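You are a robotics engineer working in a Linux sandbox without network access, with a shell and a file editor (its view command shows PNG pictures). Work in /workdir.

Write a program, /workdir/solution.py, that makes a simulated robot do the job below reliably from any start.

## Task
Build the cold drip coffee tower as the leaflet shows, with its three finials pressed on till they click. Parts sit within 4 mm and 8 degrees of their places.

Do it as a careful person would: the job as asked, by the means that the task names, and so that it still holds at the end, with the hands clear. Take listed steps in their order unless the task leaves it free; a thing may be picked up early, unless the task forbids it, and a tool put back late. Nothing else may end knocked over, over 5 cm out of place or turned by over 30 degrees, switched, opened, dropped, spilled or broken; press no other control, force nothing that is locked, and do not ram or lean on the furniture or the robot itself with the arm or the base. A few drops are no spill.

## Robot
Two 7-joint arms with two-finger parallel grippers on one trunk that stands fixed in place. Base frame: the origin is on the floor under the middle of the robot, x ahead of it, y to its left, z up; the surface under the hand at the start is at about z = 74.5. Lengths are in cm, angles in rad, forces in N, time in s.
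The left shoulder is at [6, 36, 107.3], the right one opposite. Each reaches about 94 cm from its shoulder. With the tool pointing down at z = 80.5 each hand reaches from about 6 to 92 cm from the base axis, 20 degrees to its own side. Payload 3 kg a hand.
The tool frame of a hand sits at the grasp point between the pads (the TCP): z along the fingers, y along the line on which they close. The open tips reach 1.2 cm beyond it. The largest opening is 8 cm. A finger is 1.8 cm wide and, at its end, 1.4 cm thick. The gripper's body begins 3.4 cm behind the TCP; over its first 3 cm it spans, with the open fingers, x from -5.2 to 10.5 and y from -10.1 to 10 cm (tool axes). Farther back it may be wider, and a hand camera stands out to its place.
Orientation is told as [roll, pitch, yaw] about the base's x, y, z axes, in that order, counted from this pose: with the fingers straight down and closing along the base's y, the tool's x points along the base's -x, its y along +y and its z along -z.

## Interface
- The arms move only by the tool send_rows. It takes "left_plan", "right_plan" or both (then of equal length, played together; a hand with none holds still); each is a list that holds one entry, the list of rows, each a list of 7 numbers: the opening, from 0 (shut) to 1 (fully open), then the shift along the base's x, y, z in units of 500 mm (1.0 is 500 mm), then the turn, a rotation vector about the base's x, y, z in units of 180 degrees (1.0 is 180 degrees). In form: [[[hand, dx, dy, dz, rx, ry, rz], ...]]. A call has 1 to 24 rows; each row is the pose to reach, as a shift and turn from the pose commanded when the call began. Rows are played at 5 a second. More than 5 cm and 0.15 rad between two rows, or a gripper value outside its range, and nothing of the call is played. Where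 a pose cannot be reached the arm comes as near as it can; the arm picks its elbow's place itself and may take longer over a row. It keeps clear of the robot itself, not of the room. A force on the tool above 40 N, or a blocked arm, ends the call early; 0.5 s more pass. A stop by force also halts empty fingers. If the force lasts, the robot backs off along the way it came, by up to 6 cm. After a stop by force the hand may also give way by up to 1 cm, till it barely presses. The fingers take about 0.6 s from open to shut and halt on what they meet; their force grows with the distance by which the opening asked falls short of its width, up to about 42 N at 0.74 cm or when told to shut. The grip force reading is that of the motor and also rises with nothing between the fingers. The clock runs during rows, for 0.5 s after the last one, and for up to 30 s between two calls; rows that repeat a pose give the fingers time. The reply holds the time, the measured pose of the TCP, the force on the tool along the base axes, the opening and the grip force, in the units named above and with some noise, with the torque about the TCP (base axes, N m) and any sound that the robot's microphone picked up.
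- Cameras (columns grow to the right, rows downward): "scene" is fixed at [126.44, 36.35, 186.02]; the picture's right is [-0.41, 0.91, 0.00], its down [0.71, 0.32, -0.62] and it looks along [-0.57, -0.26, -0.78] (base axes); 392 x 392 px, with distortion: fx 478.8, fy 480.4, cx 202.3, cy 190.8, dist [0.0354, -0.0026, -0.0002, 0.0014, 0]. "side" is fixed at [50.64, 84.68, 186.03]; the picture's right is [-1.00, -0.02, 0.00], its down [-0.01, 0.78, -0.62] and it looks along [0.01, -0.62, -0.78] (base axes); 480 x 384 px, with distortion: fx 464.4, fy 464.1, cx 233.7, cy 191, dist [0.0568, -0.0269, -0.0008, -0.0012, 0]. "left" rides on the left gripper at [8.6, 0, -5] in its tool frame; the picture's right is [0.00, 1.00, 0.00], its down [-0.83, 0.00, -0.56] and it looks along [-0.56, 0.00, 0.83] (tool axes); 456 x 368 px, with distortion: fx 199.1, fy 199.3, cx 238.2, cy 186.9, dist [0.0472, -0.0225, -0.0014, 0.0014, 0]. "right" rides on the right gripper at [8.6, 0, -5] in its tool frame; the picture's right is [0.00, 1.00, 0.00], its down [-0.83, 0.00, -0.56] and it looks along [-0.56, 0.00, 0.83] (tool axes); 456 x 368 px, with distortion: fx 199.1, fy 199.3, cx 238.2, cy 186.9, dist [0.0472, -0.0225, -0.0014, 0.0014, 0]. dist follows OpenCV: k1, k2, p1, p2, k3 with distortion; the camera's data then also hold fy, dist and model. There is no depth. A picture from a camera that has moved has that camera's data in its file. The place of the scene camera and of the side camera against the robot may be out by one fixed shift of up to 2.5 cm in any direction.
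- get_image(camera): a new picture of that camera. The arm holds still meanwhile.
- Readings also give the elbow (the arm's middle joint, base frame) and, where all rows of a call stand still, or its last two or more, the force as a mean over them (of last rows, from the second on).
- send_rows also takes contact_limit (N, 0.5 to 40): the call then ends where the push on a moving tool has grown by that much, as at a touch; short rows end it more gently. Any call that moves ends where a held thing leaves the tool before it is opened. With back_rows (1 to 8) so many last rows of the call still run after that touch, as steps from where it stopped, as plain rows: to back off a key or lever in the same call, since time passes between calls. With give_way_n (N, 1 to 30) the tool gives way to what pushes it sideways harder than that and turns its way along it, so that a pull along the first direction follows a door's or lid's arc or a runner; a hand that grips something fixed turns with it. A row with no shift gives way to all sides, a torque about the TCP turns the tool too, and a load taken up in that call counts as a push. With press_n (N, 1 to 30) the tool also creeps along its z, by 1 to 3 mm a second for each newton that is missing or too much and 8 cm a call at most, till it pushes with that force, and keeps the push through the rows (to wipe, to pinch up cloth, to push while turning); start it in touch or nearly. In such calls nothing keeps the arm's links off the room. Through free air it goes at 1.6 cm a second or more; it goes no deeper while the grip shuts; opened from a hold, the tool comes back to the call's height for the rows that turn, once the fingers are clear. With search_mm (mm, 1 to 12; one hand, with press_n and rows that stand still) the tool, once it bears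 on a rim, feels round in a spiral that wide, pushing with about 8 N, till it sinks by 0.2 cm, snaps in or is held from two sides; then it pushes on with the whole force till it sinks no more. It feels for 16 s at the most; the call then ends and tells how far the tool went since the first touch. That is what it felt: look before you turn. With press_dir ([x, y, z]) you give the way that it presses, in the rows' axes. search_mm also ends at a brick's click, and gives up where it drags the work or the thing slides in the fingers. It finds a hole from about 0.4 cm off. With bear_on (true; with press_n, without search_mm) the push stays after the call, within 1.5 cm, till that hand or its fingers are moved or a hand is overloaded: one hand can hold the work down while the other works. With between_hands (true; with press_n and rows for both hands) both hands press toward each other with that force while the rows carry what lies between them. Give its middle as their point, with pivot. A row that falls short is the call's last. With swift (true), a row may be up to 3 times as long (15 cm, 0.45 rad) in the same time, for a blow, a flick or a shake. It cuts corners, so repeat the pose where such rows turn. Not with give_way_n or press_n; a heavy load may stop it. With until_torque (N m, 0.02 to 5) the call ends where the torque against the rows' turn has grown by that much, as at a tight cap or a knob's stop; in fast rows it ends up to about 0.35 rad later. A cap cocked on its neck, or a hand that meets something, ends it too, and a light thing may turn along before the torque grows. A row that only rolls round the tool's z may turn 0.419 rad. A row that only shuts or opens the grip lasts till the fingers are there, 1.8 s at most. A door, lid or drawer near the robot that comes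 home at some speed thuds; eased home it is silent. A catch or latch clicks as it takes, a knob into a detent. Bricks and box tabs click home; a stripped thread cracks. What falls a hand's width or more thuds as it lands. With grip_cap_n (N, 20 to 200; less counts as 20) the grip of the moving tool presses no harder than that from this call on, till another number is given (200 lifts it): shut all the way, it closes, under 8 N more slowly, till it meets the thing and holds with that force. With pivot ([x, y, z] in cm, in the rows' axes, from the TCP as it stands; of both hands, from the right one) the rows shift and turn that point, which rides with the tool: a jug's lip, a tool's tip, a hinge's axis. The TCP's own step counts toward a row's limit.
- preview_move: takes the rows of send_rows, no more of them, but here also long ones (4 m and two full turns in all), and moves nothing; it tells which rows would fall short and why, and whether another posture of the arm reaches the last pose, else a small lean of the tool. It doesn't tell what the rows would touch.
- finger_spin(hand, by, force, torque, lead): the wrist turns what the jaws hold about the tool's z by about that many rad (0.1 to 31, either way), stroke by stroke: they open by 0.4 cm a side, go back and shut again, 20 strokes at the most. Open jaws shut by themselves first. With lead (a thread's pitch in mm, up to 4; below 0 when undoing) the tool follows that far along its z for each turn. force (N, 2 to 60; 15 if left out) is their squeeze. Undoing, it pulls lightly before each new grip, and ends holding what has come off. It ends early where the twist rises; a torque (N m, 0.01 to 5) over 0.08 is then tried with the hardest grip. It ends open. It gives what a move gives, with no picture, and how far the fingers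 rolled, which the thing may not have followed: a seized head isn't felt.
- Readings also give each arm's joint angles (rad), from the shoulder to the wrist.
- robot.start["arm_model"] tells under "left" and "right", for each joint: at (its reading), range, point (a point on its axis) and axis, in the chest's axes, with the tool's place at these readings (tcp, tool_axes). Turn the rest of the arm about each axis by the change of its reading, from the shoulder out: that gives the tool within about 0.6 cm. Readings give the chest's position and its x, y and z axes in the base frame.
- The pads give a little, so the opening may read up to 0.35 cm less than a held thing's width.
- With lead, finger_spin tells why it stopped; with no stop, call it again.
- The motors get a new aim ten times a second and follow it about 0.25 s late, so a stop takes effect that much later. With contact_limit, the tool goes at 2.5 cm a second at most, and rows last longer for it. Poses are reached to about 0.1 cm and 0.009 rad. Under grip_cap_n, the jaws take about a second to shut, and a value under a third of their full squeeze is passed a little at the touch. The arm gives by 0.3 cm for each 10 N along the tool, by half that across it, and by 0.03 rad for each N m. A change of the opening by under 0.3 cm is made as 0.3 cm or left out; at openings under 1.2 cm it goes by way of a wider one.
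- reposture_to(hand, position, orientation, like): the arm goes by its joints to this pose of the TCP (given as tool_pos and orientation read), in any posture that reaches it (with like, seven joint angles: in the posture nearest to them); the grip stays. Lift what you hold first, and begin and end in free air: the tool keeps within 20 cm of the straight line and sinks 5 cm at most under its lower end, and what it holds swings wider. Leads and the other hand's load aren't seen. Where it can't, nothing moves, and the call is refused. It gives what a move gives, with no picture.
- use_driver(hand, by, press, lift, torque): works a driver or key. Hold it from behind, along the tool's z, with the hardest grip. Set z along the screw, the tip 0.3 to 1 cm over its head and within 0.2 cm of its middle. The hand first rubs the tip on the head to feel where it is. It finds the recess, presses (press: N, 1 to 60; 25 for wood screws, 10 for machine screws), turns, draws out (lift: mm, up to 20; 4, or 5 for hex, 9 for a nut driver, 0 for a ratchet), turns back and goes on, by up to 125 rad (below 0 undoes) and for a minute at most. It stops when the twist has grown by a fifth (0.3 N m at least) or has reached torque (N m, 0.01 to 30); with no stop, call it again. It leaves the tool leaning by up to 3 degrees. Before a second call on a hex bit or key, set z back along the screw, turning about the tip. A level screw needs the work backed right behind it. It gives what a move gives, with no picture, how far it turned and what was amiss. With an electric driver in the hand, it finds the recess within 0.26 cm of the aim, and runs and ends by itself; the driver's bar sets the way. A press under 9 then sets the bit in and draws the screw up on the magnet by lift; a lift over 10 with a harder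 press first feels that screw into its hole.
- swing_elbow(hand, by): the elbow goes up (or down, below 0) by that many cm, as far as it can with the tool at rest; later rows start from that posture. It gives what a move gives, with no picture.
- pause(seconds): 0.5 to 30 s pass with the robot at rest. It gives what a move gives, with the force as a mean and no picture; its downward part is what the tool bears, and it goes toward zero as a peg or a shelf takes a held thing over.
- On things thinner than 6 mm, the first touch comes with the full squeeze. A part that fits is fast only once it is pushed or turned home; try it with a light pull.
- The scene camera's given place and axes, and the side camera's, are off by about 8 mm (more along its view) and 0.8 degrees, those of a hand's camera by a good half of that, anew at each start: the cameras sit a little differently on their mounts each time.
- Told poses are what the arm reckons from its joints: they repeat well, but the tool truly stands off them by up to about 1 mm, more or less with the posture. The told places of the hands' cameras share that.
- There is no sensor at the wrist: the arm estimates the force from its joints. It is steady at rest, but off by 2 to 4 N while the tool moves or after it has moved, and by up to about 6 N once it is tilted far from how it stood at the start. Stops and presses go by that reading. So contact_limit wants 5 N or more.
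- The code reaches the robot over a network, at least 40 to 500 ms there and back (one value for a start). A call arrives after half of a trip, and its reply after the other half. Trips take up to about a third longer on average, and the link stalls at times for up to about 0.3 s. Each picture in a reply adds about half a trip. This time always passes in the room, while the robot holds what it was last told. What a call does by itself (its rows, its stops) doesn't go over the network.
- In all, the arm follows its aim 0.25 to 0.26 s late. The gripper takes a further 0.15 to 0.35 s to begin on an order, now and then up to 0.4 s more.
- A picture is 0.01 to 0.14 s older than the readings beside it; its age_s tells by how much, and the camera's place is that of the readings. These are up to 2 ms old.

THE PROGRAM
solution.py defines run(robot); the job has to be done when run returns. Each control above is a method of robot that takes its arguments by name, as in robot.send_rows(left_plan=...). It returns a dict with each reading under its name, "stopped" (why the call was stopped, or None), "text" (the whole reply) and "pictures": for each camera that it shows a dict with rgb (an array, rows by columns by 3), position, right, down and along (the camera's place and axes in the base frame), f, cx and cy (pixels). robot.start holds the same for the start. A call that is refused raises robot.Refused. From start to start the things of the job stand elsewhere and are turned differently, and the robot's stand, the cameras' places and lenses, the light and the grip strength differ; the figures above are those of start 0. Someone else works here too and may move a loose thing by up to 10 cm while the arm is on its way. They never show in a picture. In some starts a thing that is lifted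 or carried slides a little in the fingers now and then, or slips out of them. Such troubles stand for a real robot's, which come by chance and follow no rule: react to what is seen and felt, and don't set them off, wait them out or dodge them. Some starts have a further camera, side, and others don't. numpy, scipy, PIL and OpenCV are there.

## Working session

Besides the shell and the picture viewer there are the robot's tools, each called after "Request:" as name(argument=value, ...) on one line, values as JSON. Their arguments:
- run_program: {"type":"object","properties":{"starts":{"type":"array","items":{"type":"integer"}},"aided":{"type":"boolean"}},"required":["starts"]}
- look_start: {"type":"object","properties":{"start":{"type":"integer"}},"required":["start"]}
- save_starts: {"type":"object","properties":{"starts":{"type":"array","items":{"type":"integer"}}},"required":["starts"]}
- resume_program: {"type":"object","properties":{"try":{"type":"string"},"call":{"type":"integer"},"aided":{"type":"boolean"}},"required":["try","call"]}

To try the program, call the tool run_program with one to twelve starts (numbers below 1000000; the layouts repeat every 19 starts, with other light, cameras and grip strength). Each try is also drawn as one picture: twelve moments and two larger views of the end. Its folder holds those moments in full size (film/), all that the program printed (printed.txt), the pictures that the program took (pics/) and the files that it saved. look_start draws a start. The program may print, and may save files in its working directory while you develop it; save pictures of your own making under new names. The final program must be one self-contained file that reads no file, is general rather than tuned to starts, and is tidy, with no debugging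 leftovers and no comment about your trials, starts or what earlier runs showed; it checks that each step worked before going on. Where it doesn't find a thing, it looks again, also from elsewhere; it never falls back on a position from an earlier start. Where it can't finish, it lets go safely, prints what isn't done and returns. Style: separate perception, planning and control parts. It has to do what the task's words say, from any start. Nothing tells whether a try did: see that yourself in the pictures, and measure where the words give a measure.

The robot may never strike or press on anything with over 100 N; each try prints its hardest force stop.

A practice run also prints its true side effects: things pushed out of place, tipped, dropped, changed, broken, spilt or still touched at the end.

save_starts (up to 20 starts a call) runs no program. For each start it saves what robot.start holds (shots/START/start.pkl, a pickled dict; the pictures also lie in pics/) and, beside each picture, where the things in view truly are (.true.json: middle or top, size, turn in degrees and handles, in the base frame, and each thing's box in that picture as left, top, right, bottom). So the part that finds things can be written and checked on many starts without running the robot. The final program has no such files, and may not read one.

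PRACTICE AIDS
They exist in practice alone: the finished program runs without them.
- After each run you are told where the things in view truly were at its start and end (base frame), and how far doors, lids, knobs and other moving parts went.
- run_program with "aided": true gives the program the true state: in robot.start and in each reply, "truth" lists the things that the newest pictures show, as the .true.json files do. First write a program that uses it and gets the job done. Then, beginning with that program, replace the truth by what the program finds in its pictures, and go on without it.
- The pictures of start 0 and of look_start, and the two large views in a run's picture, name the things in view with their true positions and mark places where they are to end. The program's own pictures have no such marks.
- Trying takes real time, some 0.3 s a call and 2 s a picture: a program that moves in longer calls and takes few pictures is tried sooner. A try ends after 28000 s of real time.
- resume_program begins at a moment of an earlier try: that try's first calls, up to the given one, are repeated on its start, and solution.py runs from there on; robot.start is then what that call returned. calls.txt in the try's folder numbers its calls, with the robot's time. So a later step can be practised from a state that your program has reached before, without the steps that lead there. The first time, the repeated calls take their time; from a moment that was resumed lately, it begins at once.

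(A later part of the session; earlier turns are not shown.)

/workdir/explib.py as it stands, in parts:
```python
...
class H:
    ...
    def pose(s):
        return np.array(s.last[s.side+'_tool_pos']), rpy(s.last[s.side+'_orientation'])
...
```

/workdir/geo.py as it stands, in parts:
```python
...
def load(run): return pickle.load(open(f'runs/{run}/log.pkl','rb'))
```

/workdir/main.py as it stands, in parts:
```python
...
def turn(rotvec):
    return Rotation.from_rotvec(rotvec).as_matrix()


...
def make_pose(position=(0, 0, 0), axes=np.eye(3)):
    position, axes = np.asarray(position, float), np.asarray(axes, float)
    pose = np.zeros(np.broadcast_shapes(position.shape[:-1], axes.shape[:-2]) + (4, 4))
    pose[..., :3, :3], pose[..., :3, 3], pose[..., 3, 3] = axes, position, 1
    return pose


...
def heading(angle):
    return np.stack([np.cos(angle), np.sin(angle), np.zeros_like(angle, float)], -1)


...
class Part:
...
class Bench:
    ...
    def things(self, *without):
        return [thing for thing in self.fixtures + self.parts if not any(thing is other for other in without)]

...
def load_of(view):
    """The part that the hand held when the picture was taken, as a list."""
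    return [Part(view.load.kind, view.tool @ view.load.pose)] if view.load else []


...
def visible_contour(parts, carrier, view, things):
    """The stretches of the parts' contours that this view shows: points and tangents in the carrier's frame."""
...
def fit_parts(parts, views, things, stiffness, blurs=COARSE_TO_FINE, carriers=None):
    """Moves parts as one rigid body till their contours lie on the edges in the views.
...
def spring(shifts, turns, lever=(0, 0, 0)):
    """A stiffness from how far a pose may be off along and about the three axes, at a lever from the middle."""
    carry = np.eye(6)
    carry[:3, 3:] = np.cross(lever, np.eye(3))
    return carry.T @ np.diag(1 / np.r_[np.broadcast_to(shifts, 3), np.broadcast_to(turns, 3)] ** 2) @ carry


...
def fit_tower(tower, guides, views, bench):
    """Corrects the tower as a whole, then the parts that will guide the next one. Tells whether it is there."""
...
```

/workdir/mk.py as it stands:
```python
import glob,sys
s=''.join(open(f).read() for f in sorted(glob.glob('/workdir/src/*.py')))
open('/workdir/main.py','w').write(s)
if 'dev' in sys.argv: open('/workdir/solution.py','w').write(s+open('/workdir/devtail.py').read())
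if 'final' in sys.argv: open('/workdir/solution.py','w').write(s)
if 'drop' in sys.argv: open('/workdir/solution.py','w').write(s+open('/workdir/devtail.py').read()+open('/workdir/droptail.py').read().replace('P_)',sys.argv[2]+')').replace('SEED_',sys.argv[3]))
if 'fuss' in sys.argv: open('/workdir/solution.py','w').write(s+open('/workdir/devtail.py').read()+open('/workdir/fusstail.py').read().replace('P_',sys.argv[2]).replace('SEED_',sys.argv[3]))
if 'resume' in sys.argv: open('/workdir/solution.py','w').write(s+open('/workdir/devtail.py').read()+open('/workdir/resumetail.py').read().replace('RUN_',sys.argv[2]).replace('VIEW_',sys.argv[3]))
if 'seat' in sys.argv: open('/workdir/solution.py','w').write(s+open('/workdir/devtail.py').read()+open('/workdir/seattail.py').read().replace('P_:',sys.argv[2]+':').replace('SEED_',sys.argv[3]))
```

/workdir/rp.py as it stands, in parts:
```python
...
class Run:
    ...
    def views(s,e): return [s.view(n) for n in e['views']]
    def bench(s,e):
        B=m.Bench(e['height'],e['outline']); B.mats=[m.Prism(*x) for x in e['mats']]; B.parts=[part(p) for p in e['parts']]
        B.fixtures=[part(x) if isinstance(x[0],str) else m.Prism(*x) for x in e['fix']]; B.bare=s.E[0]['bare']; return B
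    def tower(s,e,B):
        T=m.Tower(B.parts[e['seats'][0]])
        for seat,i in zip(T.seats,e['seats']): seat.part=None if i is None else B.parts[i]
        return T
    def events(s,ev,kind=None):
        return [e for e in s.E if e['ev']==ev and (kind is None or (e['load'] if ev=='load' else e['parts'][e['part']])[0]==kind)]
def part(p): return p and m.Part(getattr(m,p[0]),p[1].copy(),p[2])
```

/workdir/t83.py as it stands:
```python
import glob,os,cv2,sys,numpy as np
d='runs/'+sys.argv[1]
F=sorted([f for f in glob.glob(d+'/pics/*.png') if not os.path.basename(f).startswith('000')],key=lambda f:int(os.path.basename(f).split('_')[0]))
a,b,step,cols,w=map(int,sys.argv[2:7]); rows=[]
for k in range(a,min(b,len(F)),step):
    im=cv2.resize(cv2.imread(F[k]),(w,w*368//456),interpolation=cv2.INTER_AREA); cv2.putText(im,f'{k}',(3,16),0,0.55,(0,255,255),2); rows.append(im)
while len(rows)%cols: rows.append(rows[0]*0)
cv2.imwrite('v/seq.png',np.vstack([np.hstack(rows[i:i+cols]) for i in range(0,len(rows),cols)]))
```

```bash
cd /workdir && grep get_image runs/039_start129/calls.txt | sed -n 120,128p; awk '$1>=440 && $1<=478' runs/039_start129/calls.txt | tr '\n' ';'
```

```text
420 798.3 s get_image
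422 802.8 s get_image
427 812.7 s get_image
431 822.8 s get_image
434 828.1 s get_image
436 831.0 s get_image
441 840.6 s get_image
444 846.2 s get_image
447 852.5 s get_image
440 840.2 s send_rows;441 840.6 s get_image;442 841.9 s preview_move;443 845.8 s send_rows;444 846.2 s get_image;445 848.5 s preview_move;446 852.1 s send_rows;447 852.5 s get_image;448 853.3 s preview_move;449 855.7 s send_rows;450 856.1 s get_image;451 858.9 s send_rows;452 859.4 s preview_move;453 861.1 s send_rows;454 861.5 s get_image;455 865.6 s send_rows;456 866.1 s get_image;457 868.7 s send_rows;458 870.9 s send_rows;459 871.5 s preview_move;460 877.3 s send_rows;461 883.0 s send_rows;462 884.4 s send_rows;463 884.8 s get_image;464 885.5 s preview_move;465 888.5 s send_rows;466 888.9 s get_image;467 889.6 s preview_move;468 893.6 s send_rows;469 894.1 s get_image;470 896.4 s send_rows;471 896.8 s get_image;472 898.6 s send_rows;473 902.2 s send_rows;474 903.6 s send_rows;475 906.0 s send_rows;476 906.4 s get_image;477 907.7 s preview_move;478 913.4 s send_rows;
```

```bash
cd /workdir && sed -n 430,441p runs/039_start129/calls.txt; cat > solution.py <<'E'
import numpy as np
def run(robot):
    print(robot.start["text"][:700])
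    for cam in ("scene","side","right"):
        try:
            o=robot.get_image(camera=cam)
        except robot.Refused as e:
            print(e); continue
        t=o.get("truth") or []
        t=t["things"] if isinstance(t,dict) else t
        print(cam,[(x["name"],x["centre"],x.get("tilt")) for x in t if "long" in x["name"]])
E
```

```text
430 822.4 s send_rows
431 822.8 s get_image
432 823.4 s preview_move
433 827.6 s send_rows
434 828.1 s get_image
435 830.6 s send_rows
436 831.0 s get_image
437 832.8 s send_rows
438 836.1 s send_rows
439 837.8 s send_rows
440 840.2 s send_rows
441 840.6 s get_image
```

Request:
resume_program(try="039_start129", call=438, aided=true)

```text
start 129: the program ran to its end; ended at 838 s after 3 calls; force stops 0; side effects: dt high2 is still touched; picture: runs/041_start129/film.png
truly, at the start (base frame, cm): drip tower base middle [52.6, 9.2, 76.3], turned -103.0 degrees; drip carafe middle [56.4, 29.7, 79.3], turned 67.0 degrees; short tower post middle [65.2, 35.0, 81.8], turned -95.0 degrees; long tower post middle [63.0, -8.0, 82.4], turned -90.0 degrees; short tower post middle [64.8, 30.5, 81.8], turned -95.0 degrees; long tower post middle [63.0, -12.5, 82.4], turned -90.0 degrees; short tower post middle [64.4, 26.0, 81.8], turned -95.0 degrees; long tower post middle [63.0, -17.0, 82.4], turned -90.0 degrees; tower deck middle [49.4, 43.5, 77.1], turned -95.0 degrees; tower deck middle [46.5, -24.2, 77.1], turned -90.0 degrees; grounds glass middle [60.9, 55.3, 77.7], turned 154.0 degrees; filter stone middle [40.0, 29.9, 79.1], turned 146.0 degrees; water flask middle [63.3, -35.4, 80.4], turned 16.0 degrees; flask lid middle [54.5, -10.5, 77.0], turned -90.0 degrees; finial middle [58.5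, -3.1, 75.5], turned -10.0 degrees; finial middle [44.4, -14.1, 76.5], turned -93.0 degrees
truly, at the end (base frame, cm): drip tower base middle [52.6, 9.2, 76.3], turned -103.0 degrees; drip carafe middle [52.6, 9.2, 80.5], turned 50.0 degrees; short tower post middle [58.6, 7.8, 83.0], turned -59.0 degrees; long tower post middle [58.7, 7.8, 94.9], turned -85.0 degrees; short tower post middle [48.4, 4.7, 83.1], turned -132.0 degrees; long tower post middle [48.4, 4.7, 95.0], turned -101.0 degrees; short tower post middle [50.8, 15.1, 83.1], turned -104.0 degrees; long tower post middle [63.0, -17.0, 82.4], turned -90.0 degrees; tower deck middle [49.4, 43.5, 77.1], turned -95.0 degrees; tower deck middle [52.6, 9.2, 87.6], turned 137.0 degrees; grounds glass middle [52.6, 9.2, 89.8], turned 95.0 degrees; filter stone middle [52.6, 9.3, 92.0], turned 146.0 degrees; water flask middle [63.3, -35.4, 80.4], turned 16.0 degrees; flask lid middle [54.5, -10.5, 77.0], turned -90.0 degrees; finial middle [79.0, -42.1, 75.5], turned -33.0 degrees; finial middle [44.4, -14.1, 76.5], turned -93.0 degrees
time_s: 836.1
left_tool_pos: [33.09, 57.09, 111.84]
left_orientation: [-0.002, 0.002, -0.002]
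left_force: [0.4, 0.5, -0.4]
left_ft_torque: [-0.15, 0.16, 0.05]
left_finger_gap: 3.63
left_gripper_force: 0.1
left_joint angles: [-0.276, -0.717, -0.321, 2.571, -0.218, 1.274, -0.459]
left_elbow: [-9.0, 34.51, 136.2]
right_tool_pos: [48.45, 4.8, 99.5]
right_orientation: [-0.002, 0.004, 1.375]
right_force: [-1.3, 0.3, -0.1]
right_ft_torque: [0.2, -0.23, -0.09]
right_finger_gap: 2.01
right_gripper_force: 35.9
right_joint angles: [0.319, 0.227, 0.468, 2.009, -0.131, 0.937, -0.518]
right_elbow: [18.39, -28.0, 136.41]
right joints allow a turn about the tool's z of: [2.618, -3.665]
chest position: [0.0,
scene [('long tower post', [58.7, 7.8, 94.9], 0), ('long tower post', [48.4, 4.7, 95.0], 0), ('long tower post', [63.0, -17.0, 82.4], 0)]
side [('long tower post', [58.7, 7.8, 94.9], 0), ('long tower post', [48.4, 4.7, 95.0], 0), ('long tower post', [63.0, -17.0, 82.4], 0)]
right [('long tower post', [58.7, 7.8, 94.9], 0), ('long tower post', [48.4, 4.7, 95.0], 0), ('long tower post', [63.0, -17.0, 82.4], 0)]
```

Request:
resume_program(try="039_start129", call=439, aided=true)

```text
start 129: the program ran to its end; ended at 840 s after 3 calls; force stops 0; side effects: none; picture: runs/042_start129/film.png
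truly, at the start (base frame, cm): drip tower base middle [52.6, 9.2, 76.3], turned -103.0 degrees; drip carafe middle [56.4, 29.7, 79.3], turned 67.0 degrees; short tower post middle [65.2, 35.0, 81.8], turned -95.0 degrees; long tower post middle [63.0, -8.0, 82.4], turned -90.0 degrees; short tower post middle [64.8, 30.5, 81.8], turned -95.0 degrees; long tower post middle [63.0, -12.5, 82.4], turned -90.0 degrees; short tower post middle [64.4, 26.0, 81.8], turned -95.0 degrees; long tower post middle [63.0, -17.0, 82.4], turned -90.0 degrees; tower deck middle [49.4, 43.5, 77.1], turned -95.0 degrees; tower deck middle [46.5, -24.2, 77.1], turned -90.0 degrees; grounds glass middle [60.9, 55.3, 77.7], turned 154.0 degrees; filter stone middle [40.0, 29.9, 79.1], turned 146.0 degrees; water flask middle [63.3, -35.4, 80.4], turned 16.0 degrees; flask lid middle [54.5, -10.5, 77.0], turned -90.0 degrees; finial middle [58.5, -3.1, 75.5], turned -10.0 degrees; finial middle [44.4, -14.1, 76.5], turned -93.0 degrees
truly, at the end (base frame, cm): drip tower base middle [52.6, 9.2, 76.3], turned -103.0 degrees; drip carafe middle [52.6, 9.2, 80.5], turned 50.0 degrees; short tower post middle [58.6, 7.8, 83.1], turned -54.0 degrees; long tower post middle [57.5, 6.3, 95.4], turned -155.0 degrees; short tower post middle [48.4, 4.7, 83.0], turned -132.0 degrees; long tower post middle [48.4, 4.7, 95.0], turned -98.0 degrees; short tower post middle [50.8, 15.2, 83.1], turned -104.0 degrees; long tower post middle [63.0, -17.0, 82.4], turned -90.0 degrees; tower deck middle [49.4, 43.5, 77.1], turned -95.0 degrees; tower deck middle [52.6, 9.2, 87.6], turned 137.0 degrees; grounds glass middle [52.7, 9.2, 89.8], turned 95.0 degrees; filter stone middle [52.6, 9.3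, 92.0], turned 148.0 degrees; water flask middle [63.3, -35.4, 80.4], turned 16.0 degrees; flask lid middle [54.5, -10.5, 77.0], turned -90.0 degrees; finial middle [44.4, -14.1, 76.5], turned -93.0 degrees; finial middle [45.0, -9.8, 76.5], turned 11.0 degrees
time_s: 837.8
left_tool_pos: [33.08, 57.09, 111.84]
left_orientation: [-0.002, 0.002, -0.002]
left_force: [0.5, 0.5, -0.5]
left_mean force: [0.47, 0.39, -0.46]
left_ft_torque: [-0.13, 0.17, 0.05]
left_finger_gap: 3.63
left_gripper_force: 0.0
left_joint angles: [-0.276, -0.717, -0.321, 2.571, -0.218, 1.274, -0.459]
left_elbow: [-9.0, 34.48, 136.2]
right_tool_pos: [48.45, 4.82, 99.49]
right_orientation: [-0.002, 0.004, 1.375]
right_force: [-1.0, 0.7, -0.1]
right_mean force: [-1.21, 0.52, -0.26]
right_ft_torque: [0.17, -0.19, -0.09]
right_finger_gap: 3.6
right_gripper_force: 0.0
right_joint angles: [0.319, 0.225, 0.468, 2.009, -0.131, 0.937, -0.518]
right_elbow: [18.4, -28.0, 136.4]
right joint
scene [('long tower post', [57.5, 6.3, 95.4], 16), ('long tower post', [48.4, 4.7, 95.0], 0), ('long tower post', [63.0, -17.0, 82.4], 0)]
side [('long tower post', [57.5, 6.3, 95.4], 16), ('long tower post', [48.4, 4.7, 95.0], 0), ('long tower post', [63.0, -17.0, 82.4], 0)]
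right [('long tower post', [57.5, 6.3, 95.4], 16), ('long tower post', [48.4, 4.7, 95.0], 0), ('long tower post', [63.0, -17.0, 82.4], 0)]
```

View /workdir/runs/041_start129/film.png

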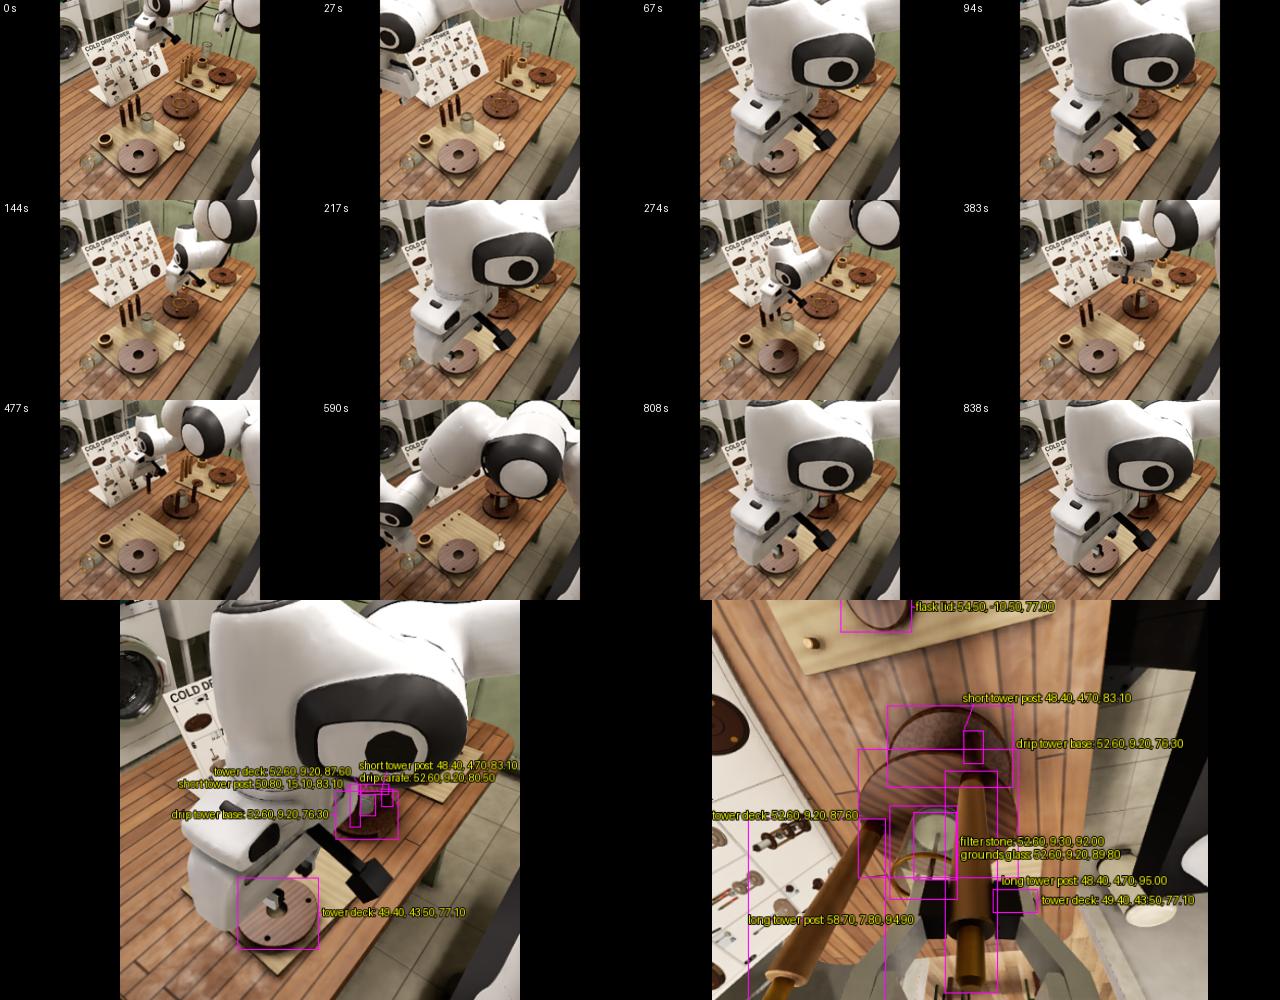

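```bash
cd /workdir && cp main.py /tmp/main_keep.py && python mk.py final && md5sum solution.py && cat rp.py && ls runs | awk -F_ '{print $1}' | uniq -c | tr '\n' ';' && ls runs/*/log.pkl | wc -l && nproc && free -g | head -2; cat src/f_find.py | sed -n 1,175p
```

```text
d35668f083f91d4e738c241373aab708  solution.py
from dev import *
import glob,functools
class Run:
    def __init__(s,d):
        s.d='runs/'+d; s.L=pickle.load(open(s.d+'/log.pkl','rb')); s.V=[l for l in s.L if l['ev']=='view']; s.E=[l for l in s.L if l['ev'] not in('view','play')]
        s.F=sorted([f for f in glob.glob(s.d+'/pics/*.png') if not os.path.basename(f).startswith('000')],key=lambda f:int(os.path.basename(f).split('_')[0]))
        assert len(s.F)>=len(s.V),(len(s.F),len(s.V))
    def view(s,n):
        l=s.V[n]; v=m.View(dict(l['pic'],rgb=np.ascontiguousarray(cv2.imread(s.F[n])[...,::-1])),l['mount'],l['gap'],part(l['load'])); v.n=n; v.truth=l['truth']; v.side=l['side']; return v
    def views(s,e): return [s.view(n) for n in e['views']]
    def bench(s,e):
        B=m.Bench(e['height'],e['outline']); B.mats=[m.Prism(*x) for x in e['mats']]; B.parts=[part(p) for p in e['parts']]
        B.fixtures=[part(x) if isinstance(x[0],str) else m.Prism(*x) for x in e['fix']]; B.bare=s.E[0]['bare']; return B
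    def tower(s,e,B):
        T=m.Tower(B.parts[e['seats'][0]])
        for seat,i in zip(T.seats,e['seats']): seat.part=None if i is None else B.parts[i]
        return T
    def events(s,ev,kind=None):
        return [e for e in s.E if e['ev']==ev and (kind is None or (e['load'] if ev=='load' else e['parts'][e['part']])[0]==kind)]
def part(p): return p and m.Part(getattr(m,p[0]),p[1].copy(),p[2])
      1 002;      1 003;      1 004;      2 005;      1 006;      1 007;      1 008;     12 009;      2 010;      4 011;      8 012;      8 013;      8 014;      1 015;      1 016;      1 017;      1 018;      1 019;      1 020;      1 021;      8 022;     12 023;     12 024;      1 025;      1 026;     12 027;     12 028;      2 029;      6 030;     12 031;      6 032;      8 033;      1 034;      6 035;      1 036;      1 037;     12 038;      7 039;      1 040;      1 041;      1 042;124
2
               total        used        free      shared  buff/cache   available
Mem:               3           0           3           0           0           3
# ---- Finding the table, the mats, the leaflet and the parts --------------------------

LEAST_SCORE, SURE_SCORE = 0.35, 0.55
SEARCH_ORDER = [(BASE, DECK), (SHORT_POST, LONG_POST, HOLDER), (CARAFE, GROUNDS_GLASS, FLASK), (STONE, LID), (FINIAL,)]
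RANDOM = np.random.default_rng(0)
score_of = operator.attrgetter("score")


def evolve(score, population, spread, rounds=8, keep=16, children=16):
    """A random search for the parameters with the highest score."""
    for k in range(rounds + 1):
        values = score(population)
        order = np.argsort(-values)[:keep]
        best, value = population[order[0]], values[order[0]]
        offspring = np.repeat(population[order], children, 0)
        population = np.r_[population[order], offspring + RANDOM.normal(size=offspring.shape) * spread * 0.72 ** k]
    return best, float(value)


def flat_poses(parameters, height):
    """Poses on a level surface from x, y and yaw."""
    return make_pose(parameters[..., :3] * [1, 1, 0] + UP * height, turn(parameters[..., 2:3] * UP))


def find_table(evidence, height):
    """The corners of the table's outline."""
    grid = lattice(np.arange(10.0, 125), np.arange(-95.0, 96), [height])[:, :, 0]
    colours = evidence.at(grid)
    wood = ndimage.binary_opening(colours[..., TABLE] + colours[..., MAT] + colours[..., BOARD] > 0.55, iterations=2)
    labels, _ = ndimage.label(ndimage.binary_dilation(wood, iterations=2))
    top = wood & (labels == 1 + np.argmax(np.bincount(labels.ravel())[1:]))
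    return cv2.convexHull(grid[top][:, :2].astype(np.float32))[:, 0].astype(float)


def find_mats(evidence, bench):
    """The mats are pale rectangles on the table."""
    step, (low, high) = 0.3, (bench.outline.min(0), bench.outline.max(0))
    xs, ys = (np.arange(a, b, step) for a, b in zip(low, high))
    grid = lattice(xs, ys, [bench.height + MAT_HEIGHT])[:, :, 0]
    colours = evidence.at(grid)
    contrast = colours[..., MAT] - colours[..., TABLE]
    labels, _ = ndimage.label(ndimage.binary_opening((contrast > 0.2) & (bench.inset(grid) > 0), iterations=2))
    side = np.c_[np.ones(30), np.linspace(-0.95, 0.95, 30)]
    rim = np.r_[side, -side, side[:, ::-1], -side[:, ::-1]]

    def score(boxes):
        def band(grow):
            local = np.pad(rim * boxes[:, None, 3:] + grow * np.trunc(rim), ((0, 0), (0, 0), (0, 1)))
            return sample(contrast, (to_world(flat_poses(boxes, 0), local)[..., 1::-1] - low[::-1]) / step).mean(1)
        return band(-0.25) + band(-1.0) - band(0.25) - band(1.0)

    mats = []
    for label in np.flatnonzero(np.bincount(labels.ravel())[1:] * step ** 2 > 120) + 1:
        centre, size, angle = cv2.minAreaRect(grid[labels == label][:, :2].astype(np.float32))
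        start = np.array([[*centre, np.radians(angle), size[0] / 2, size[1] / 2]])
        box, _ = evolve(score, start, [0.6, 0.6, 0.04, 0.6, 0.6], rounds=12)
        section = [(-box[3], -1), (box[3], -1), (box[3], MAT_HEIGHT), (-box[3], MAT_HEIGHT)]
        mats.append(Prism(flat_poses(box, bench.height), section, box[4]))
    return mats


def find_bare(evidence, bench):
    """Places with some flat table or mat around them on which there is nothing but parts of the kit."""
    low, high = bench.outline.min(0), bench.outline.max(0)
    grid = lattice(np.arange(low[0], high[0]), np.arange(low[1], high[1]), [0.0])[:, :, 0]
    grid[..., 2] = bench.floor(grid)
    colours = evidence.at(grid)
    empty = ndimage.minimum_filter(ndimage.uniform_filter(colours[..., TABLE] + colours[..., MAT], 3), 5) > 0.55
    for part in bench.parts:
        empty |= part.distance(grid + UP) < 4
    flat = ndimage.maximum_filter(grid[..., 2], 7) == ndimage.minimum_filter(grid[..., 2], 7)
    return grid[::2, ::2][(empty & flat & (bench.inset(grid) > 7))[::2, ::2]]


def find_leaflet(evidence, bench):
    """The leaflet is a white board that leans back from a front edge on the table."""
    board = np.r_[lattice(np.arange(3.0, 24, 4), np.arange(-18.0, 19, 6)).reshape(-1, 2),
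                  lattice([0.8], np.arange(-20.0, 21, 2)).reshape(-1, 2),
                  lattice(np.arange(2.0, 20, 2), [-20.2, 20.2]).reshape(-1, 2)]
    board = np.c_[0.5 * board[:, 0], board[:, 1], 0.7 + 0.866 * board[:, 0]]
    beside = np.r_[lattice([-1.0], np.arange(-22.0, 23, 2), [0]).reshape(-1, 3),
                   lattice(np.arange(0.0, 8), [-22.0, 22.0], [0]).reshape(-1, 3)]

    def score(places):
        poses = flat_poses(places, bench.height)
        on, off = (evidence.at(to_world(poses, points)) for points in (board, beside))
        return (on[..., WHITE] - on[..., TABLE]).mean(1) + 0.6 * (off[..., TABLE] - off[..., WHITE]).mean(1)

    places = lattice(np.arange(45.0, 105, 3), np.arange(-48.0, 49, 6), np.arange(-0.8, 0.9, 0.2)).reshape(-1, 3)
    place, value = evolve(score, places, [1.5, 3, 0.08], keep=8, children=8)
    return [Prism(flat_poses(place, bench.height), LEAFLET_SECTION, LEAFLET_HALF_WIDTH + 0.5)] if value > 0.55 else []


class ColourSpace:
    """The materials that the views show at each point of a block of space."""

    def __init__(self, evidence, bench, low, high, step):
        self.low, self.step = np.array(low, float), step
        self.grid = lattice(*[np.arange(a, b, step, dtype=np.float32) for a, b in zip(low, high)])
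        self.values = np.stack([evidence.at(layer) for layer in np.moveaxis(self.grid, 2, 0)], 2)
        self.values[bench.inset(self.grid[:, :, 0]) < -1] = 0

    def erase(self, thing, margin):
        """Takes away what a known thing explains, and counts its inside against other parts."""
        first = np.maximum((thing.centre - thing.reach - margin - self.low) // self.step, 0).astype(int)
        block = tuple(slice(a, a + int(2 * (thing.reach + margin) / self.step) + 2) for a in first)
        distances = thing.distance(self.grid[block])
        self.values[block][distances < margin] = 0
        self.values[block][distances < -0.3, TABLE] = 3

    def at(self, points, materials):
        cells = np.clip(((points - self.low) / self.step + 0.5).astype(int), 0, np.array(self.values.shape[:3]) - 1)
        return self.values[cells[..., 0], cells[..., 1], cells[..., 2], materials]

    def seeds(self, kind, count):
        """The places that look most like the middle of a part of this kind."""
        width = np.clip(kind.radius * 0.4, 0.4, 3.0) / self.step
        likeness = self.values[..., kind.colour] - 0.5 * (self.values[..., TABLE] + self.values[..., MAT])
        blur = (width, width, min(width, 0.3 * kind.height / self.step))
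        likeness = ndimage.gaussian_filter(likeness, blur, mode="nearest")
        best, layer = likeness.max(2), likeness.argmax(2)
        window = int(2 * max(kind.radius, 1.5) / self.step) | 1
        peaks = np.argwhere((best == ndimage.maximum_filter(best, window)) & (best > 0.08))
        peaks = peaks[np.argsort(-best[tuple(peaks.T)])[:count]]
        return [self.grid[i, j, layer[i, j]].astype(float) for i, j in peaks]


def pose_from(kind, centre, axis):
    axes = swing(UP, unit(axis))
    return make_pose(centre - axes @ kind.middle, axes)


def guesses(kind, seed, space, bench):
    """Poses near a seed in which the part stands, lies or leans and fills the space of its colours."""
    chosen = RANDOM.permutation(np.flatnonzero(kind.colours < SHADE))[:110]
    core = kind.skin[chosen] - min(0.3, kind.height / 4) * kind.normals[chosen]
    shell = (kind.skin + 1.3 * kind.normals)[RANDOM.permutation(len(kind.skin))[:90]]

    def poses(rows):
        axis = unit(rows[..., 3:])
        lift = np.maximum(bench.floor(rows[..., :3]), bench.perch(seed)) + kind.rest_height(axis) + rows[..., 2]
        return pose_from(kind, rows[..., :3] * [1, 1, 0] + lift[..., None] * UP, axis)

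    def score(rows):
        placed = poses(rows)
        within, around = to_world(placed, core), to_world(placed, shell)
        value = space.at(within, kind.colours[chosen]) - 0.3 * (space.at(within, TABLE) + space.at(within, MAT))
        above = around[..., 2] > bench.height + 0.3
        beside = (space.at(around, kind.colour) * above).sum(1) / (above.sum(1) + 1)
        return value.mean(1) - 0.6 * beside - 0.02 * np.abs(rows[:, 2]) - (rows[:, 2] < -1.1) - (rows[:, 2] > 3)

    found = []
    for lean, wobble in ((0, 0), (0.6, 0.12), (np.pi / 2, 0.12))[:1 if kind in (BASE, HOLDER) else 3]:
        count = 500 if lean else 150
        axes = np.sin(lean) * heading(RANDOM.uniform(0, 2 * np.pi, count)) + np.cos(lean) * UP
        places = seed[:2] + RANDOM.normal(size=(count, 2)) * 0.3 * kind.radius
        places += axes[:, :2] * RANDOM.uniform(-0.35, 0.35, (count, 1)) * kind.height
        population = np.c_[places, RANDOM.uniform(0, 1.2, count), axes]
        row, value = evolve(score, population, [0.5, 0.5, 0.4, wobble, wobble, wobble], rounds=6, keep=10, children=12)
        found.append((value, poses(row)))
    top = max(value for value, _ in found)
    return [pose for value, pose in found if value > max(0.1, top - 0.15)]


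@functools.lru_cache(maxsize=None)
def outlines_of(kind):
    """A part's contour round its middle, from 13 directions between its two ends: points and tangents."""
    rows = []
    for angle in np.linspace(0.05, np.pi - 0.05, 13):
        eye = kind.middle + 25 * (np.sin(angle) * EX + np.cos(angle) * UP)
        points, tangents = contour(kind, eye, 0.4)
        shown = np.flatnonzero(~hidden(points, eye, [Part(kind, np.eye(4))]))
        chosen = shown[np.linspace(0, len(shown) - 1, 48).astype(int)]
        rows.append((points[chosen] - kind.middle, tangents[chosen]))
    return np.array(rows, np.float32)
```

```bash
cd /workdir && cat > t86.py <<'E'
from rp import *
import sys,pickle
out=[]
for d in sys.argv[2:]:
    d=os.path.basename(d)
    try: R=Run(d)
    except Exception as ex: print(d,'skip'); continue
    for e in R.events('tower'):
        B=R.bench(e); T=R.tower(e,B); V=R.views(e); G=[T.seats[i] for i in e['guides']]
        ok=m.fit_tower(T,G,V,B)
        if not ok: continue
        for k,s in enumerate(T.seats):
            if s.part and (s in G or (k>=T.seats.index(G[0]) )):
                th=B.things(s.part)
                n=sum(len(m.visible_contour([s.part],np.eye(4),v,th+m.load_of(v))[0]) for v in V)
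                sh=m.fit_parts([s.part],V,th,m.spring([0.04,0.04,0.01],1e-4),m.FINE)[1]
                out.append((d,e['views'][-1],k,s.kind.name,s in G,V[-1].load and V[-1].load.kind.name,n,sh))
pickle.dump(out,open(sys.argv[1],'wb'))
E
ls -d runs/03[0-5]*/log.pkl | wc -l
A=$(ls -d runs/031* runs/030*); B=$(ls -d runs/032* runs/033* runs/035*)
(timeout 570 python t86.py cache/g1.pkl $A &  timeout 570 python t86.py cache/g2.pkl $B & wait); python - <<'E'
import pickle,numpy as np,collections
o=pickle.load(open('/workdir/cache/g1.pkl','rb'))+pickle.load(open('/workdir/cache/g2.pkl','rb'))
D=collections.defaultdict(list)
for r in o: D[(r[5],r[3],r[4])].append(r)
for k,v in D.items():
    s=np.array([r[7] for r in v]); n=np.array([r[6] for r in v]); w=min(v,key=lambda r:r[7])
    print(k,len(v),np.percentile(s,[0,1,5,50]).round(2),np.percentile(n,[0,5,50]).round(0),w[:3],w[6])
E
```

```text
27
031_start100 skip
031_start101 skip
031_start102 skip
031_start103 skip
031_start104 skip
031_start105 skip
031_start106 skip
031_start107 skip
031_start108 skip
031_start109 skip
031_start110 skip
031_start111 skipTraceback (most recent call last):
  File "/workdir/t86.py", line 13, in <module>
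    if s.part and (s in G or (k>=T.seats.index(G[0]) )):
                                               ~^^^
IndexError: list index out of range
Traceback (most recent call last):
  File "<stdin>", line 2, in <module>
FileNotFoundError: [Errno 2] No such file or directory: '/workdir/cache/g2.pkl'
```

```bash
cd /workdir && sed -i 's/        if not ok: continue/        if not ok or not G: continue/' t86.py && ls runs/*/log.pkl | awk -F'[/_]' '{print $2}' | uniq -c | tr '\n' ';'
A=$(ls -d runs/028*); B=$(ls -d runs/032* runs/033*)
(timeout 570 python t86.py cache/g3.pkl $A &  timeout 570 python t86.py cache/g2.pkl $B & wait); cat > t87.py <<'E'
import pickle,numpy as np,collections
o=sum([pickle.load(open(f'/workdir/cache/g{k}.pkl','rb')) for k in (1,2,3)],[])
D=collections.defaultdict(list)
for r in o: D[(r[5],r[3],r[4])].append(r)
for k,v in D.items():
    s=np.array([r[7] for r in v]); n=np.array([r[6] for r in v]); w=min(v,key=lambda r:r[7])
    print(k,len(v),np.percentile(s,[0,1,5,50]).round(2),np.percentile(n,[0,5,50]).round(0),w[:3],w[6])
E
python t87.py
```

```text
      2 005;      1 008;     12 009;      2 010;      4 011;      8 012;      8 013;      8 014;     12 023;     12 024;     12 027;     12 028;      2 029;      6 030;      6 032;      8 033;      1 034;      6 035;      1 036;      1 037;028_start45 skip
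028_start49 skip
028_start50 skip
028_start51 skip
028_start54 skip
028_start55 skip
028_start57 skip
028_start58 skip
028_start59 skip
028_start60 skip
028_start61 skip
028_start62 skip
('carafe', 'base', True) 42 [0.55 0.55 0.6  0.66] [778. 796. 952.] ('032_start69', 41, 0) 1110
('short post', 'base', True) 122 [0.53 0.55 0.63 0.71] [317. 398. 617.] ('033_start75', 102, 0) 753
('short post', 'carafe', False) 122 [0.4  0.42 0.49 0.57] [207. 271. 431.] ('033_start77', 98, 1) 642
('short post', 'short post', False) 112 [0.46 0.47 0.51 0.71] [ 70.  86. 173.] ('032_start72', 63, 2) 125
('deck', 'short post', True) 108 [0.38 0.39 0.49 0.7 ] [141. 146. 176.] ('032_start69', 83, 2) 146
('grounds glass', 'deck', True) 36 [0.47 0.48 0.56 0.68] [139. 182. 429.] ('032_start74', 95, 5) 377
('filter stone', 'grounds glass', True) 34 [0.54 0.54 0.55 0.66] [376. 378. 464.] ('033_start75', 134, 6) 384
('long post', 'short post', True) 102 [0.4  0.4  0.44 0.58] [ 40.  64. 116.] ('032_start73', 118, 3) 126
('long post', 'short post', False) 102 [0.   0.   0.   0.25] [0. 0. 6.] ('030_start65', 175, 4) 0
('long post', 'deck', False) 102 [0.43 0.45 0.53 0.65] [145. 214. 300.] ('032_start69', 149, 5) 261
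('long post', 'grounds glass', False) 102 [0.46 0.48 0.54 0.67] [131. 189. 312.] ('032_start69', 149, 6) 296
('long post', 'filter stone', False) 102 [0.38 0.38 0.51 0.66] [22. 28. 58.] ('032_start69', 150, 7) 53
('long post', 'long post', False) 102 [0.47 0.48 0.55 0.7 ] [ 50.  68. 154.] ('032_start69', 161, 10) 225
('deck', 'long post', True) 102 [0.41 0.41 0.45 0.67] [152. 156. 184.] ('030_start65', 196, 8) 157
('finial', 'long post', True) 116 [0.4  0.41 0.49 0.61] [ 68.  79. 170.] ('032_start69', 189, 10) 219
('finial', 'long post', False) 102 [0.   0.02 0.07 0.55] [ 0.  6. 36.] ('030_start65', 234, 9) 0
('finial', 'deck', False) 116 [0.44 0.45 0.54 0.65] [261. 356. 466.] ('032_start69', 189, 11) 409
('finial', 'finial', False) 112 [0.   0.01 0.25 0.6 ] [ 0. 21. 48.] ('033_start76', 225, 14) 0
('flask', 'deck', True) 34 [0.   0.   0.3  0.64] [  0.  64. 352.] ('030_start64', 227, 11) 0
('flask', 'finial', False) 102 [0.   0.   0.35 0.6 ] [ 0.  6. 43.] ('030_start64', 227, 12) 0
('lid', 'flask', True) 36 [0.49 0.5  0.52 0.62] [512. 530. 608.] ('032_start69', 244, 15) 673
(None, 'long post', True) 8 [0.23 0.24 0.28 0.49] [12. 16. 37.] ('032_start71', 180, 8) 12
(None, 'long post', False) 5 [0.   0.02 0.11 0.64] [ 0.  2. 27.] ('032_start71', 180, 9) 0
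(None, 'deck', False) 8 [0.53 0.53 0.55 0.62] [ 99. 132. 252.] ('032_start71', 180, 11) 99
(None, 'finial', False) 10 [0.  0.  0.  0.6] [ 0.  0. 64.] ('032_start71', 180, 14) 0
```

```bash
cd /workdir && cat > t88.py <<'E'
from rp import *
import sys
rng=np.random.default_rng(1); res={}
for d in sys.argv[1:]:
    d=os.path.basename(d); R=Run(d)
    for e in R.events('tower'):
        if not e['guides']: continue
        B=R.bench(e); T=R.tower(e,B); G=[T.seats[i] for i in e['guides']]
        if len(G)<3: continue
        V=R.views(e)
        if not m.fit_tower(T,G,V,B): continue
        for s in G:
            th=B.things(s.part)
            for t in (0.03,0.06,0.12,0.28):
                a=rng.uniform(0,6.28)
                q=m.Part(s.kind,s.part.pose@m.make_pose(axes=m.turn(t*m.heading(a))))
                res.setdefault((s.kind.name,t),[]).append(m.fit_parts([q],V,th,m.spring([0.04,0.04,0.01],1e-4),m.FINE)[1])
for k,v in res.items(): print(k,len(v),np.percentile(v,[5,50,90,99,100]).round(2))
E
(python t88.py runs/032* & python t88.py runs/033* & wait); python t83.py 039_start129 140 164 1 6 300
```

```text
('short post', 0.03) 36 [0.31 0.42 0.49 0.55 0.55]
('short post', 0.06) 36 [0.28 0.34 0.44 0.48 0.48]
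('short post', 0.12) 36 [0.2  0.28 0.36 0.42 0.44]
('short post', 0.28) 36 [0.16 0.23 0.3  0.38 0.38]
('long post', 0.03) 36 [0.35 0.43 0.51 0.56 0.57]
('long post', 0.06) 36 [0.31 0.36 0.44 0.48 0.49]
('long post', 0.12) 36 [0.24 0.3  0.4  0.43 0.44]
('long post', 0.28) 36 [0.16 0.23 0.29 0.37 0.39]
('short post', 0.03) 36 [0.31 0.43 0.52 0.62 0.63]
('short post', 0.06) 36 [0.29 0.38 0.42 0.46 0.48]
('short post', 0.12) 36 [0.23 0.29 0.34 0.41 0.42]
('short post', 0.28) 36 [0.15 0.24 0.3  0.36 0.36]
('long post', 0.03) 30 [0.34 0.43 0.48 0.52 0.53]
('long post', 0.06) 30 [0.28 0.34 0.49 0.53 0.53]
('long post', 0.12) 30 [0.2  0.26 0.36 0.41 0.42]
('long post', 0.28) 30 [0.13 0.2  0.26 0.29 0.3 ]
```

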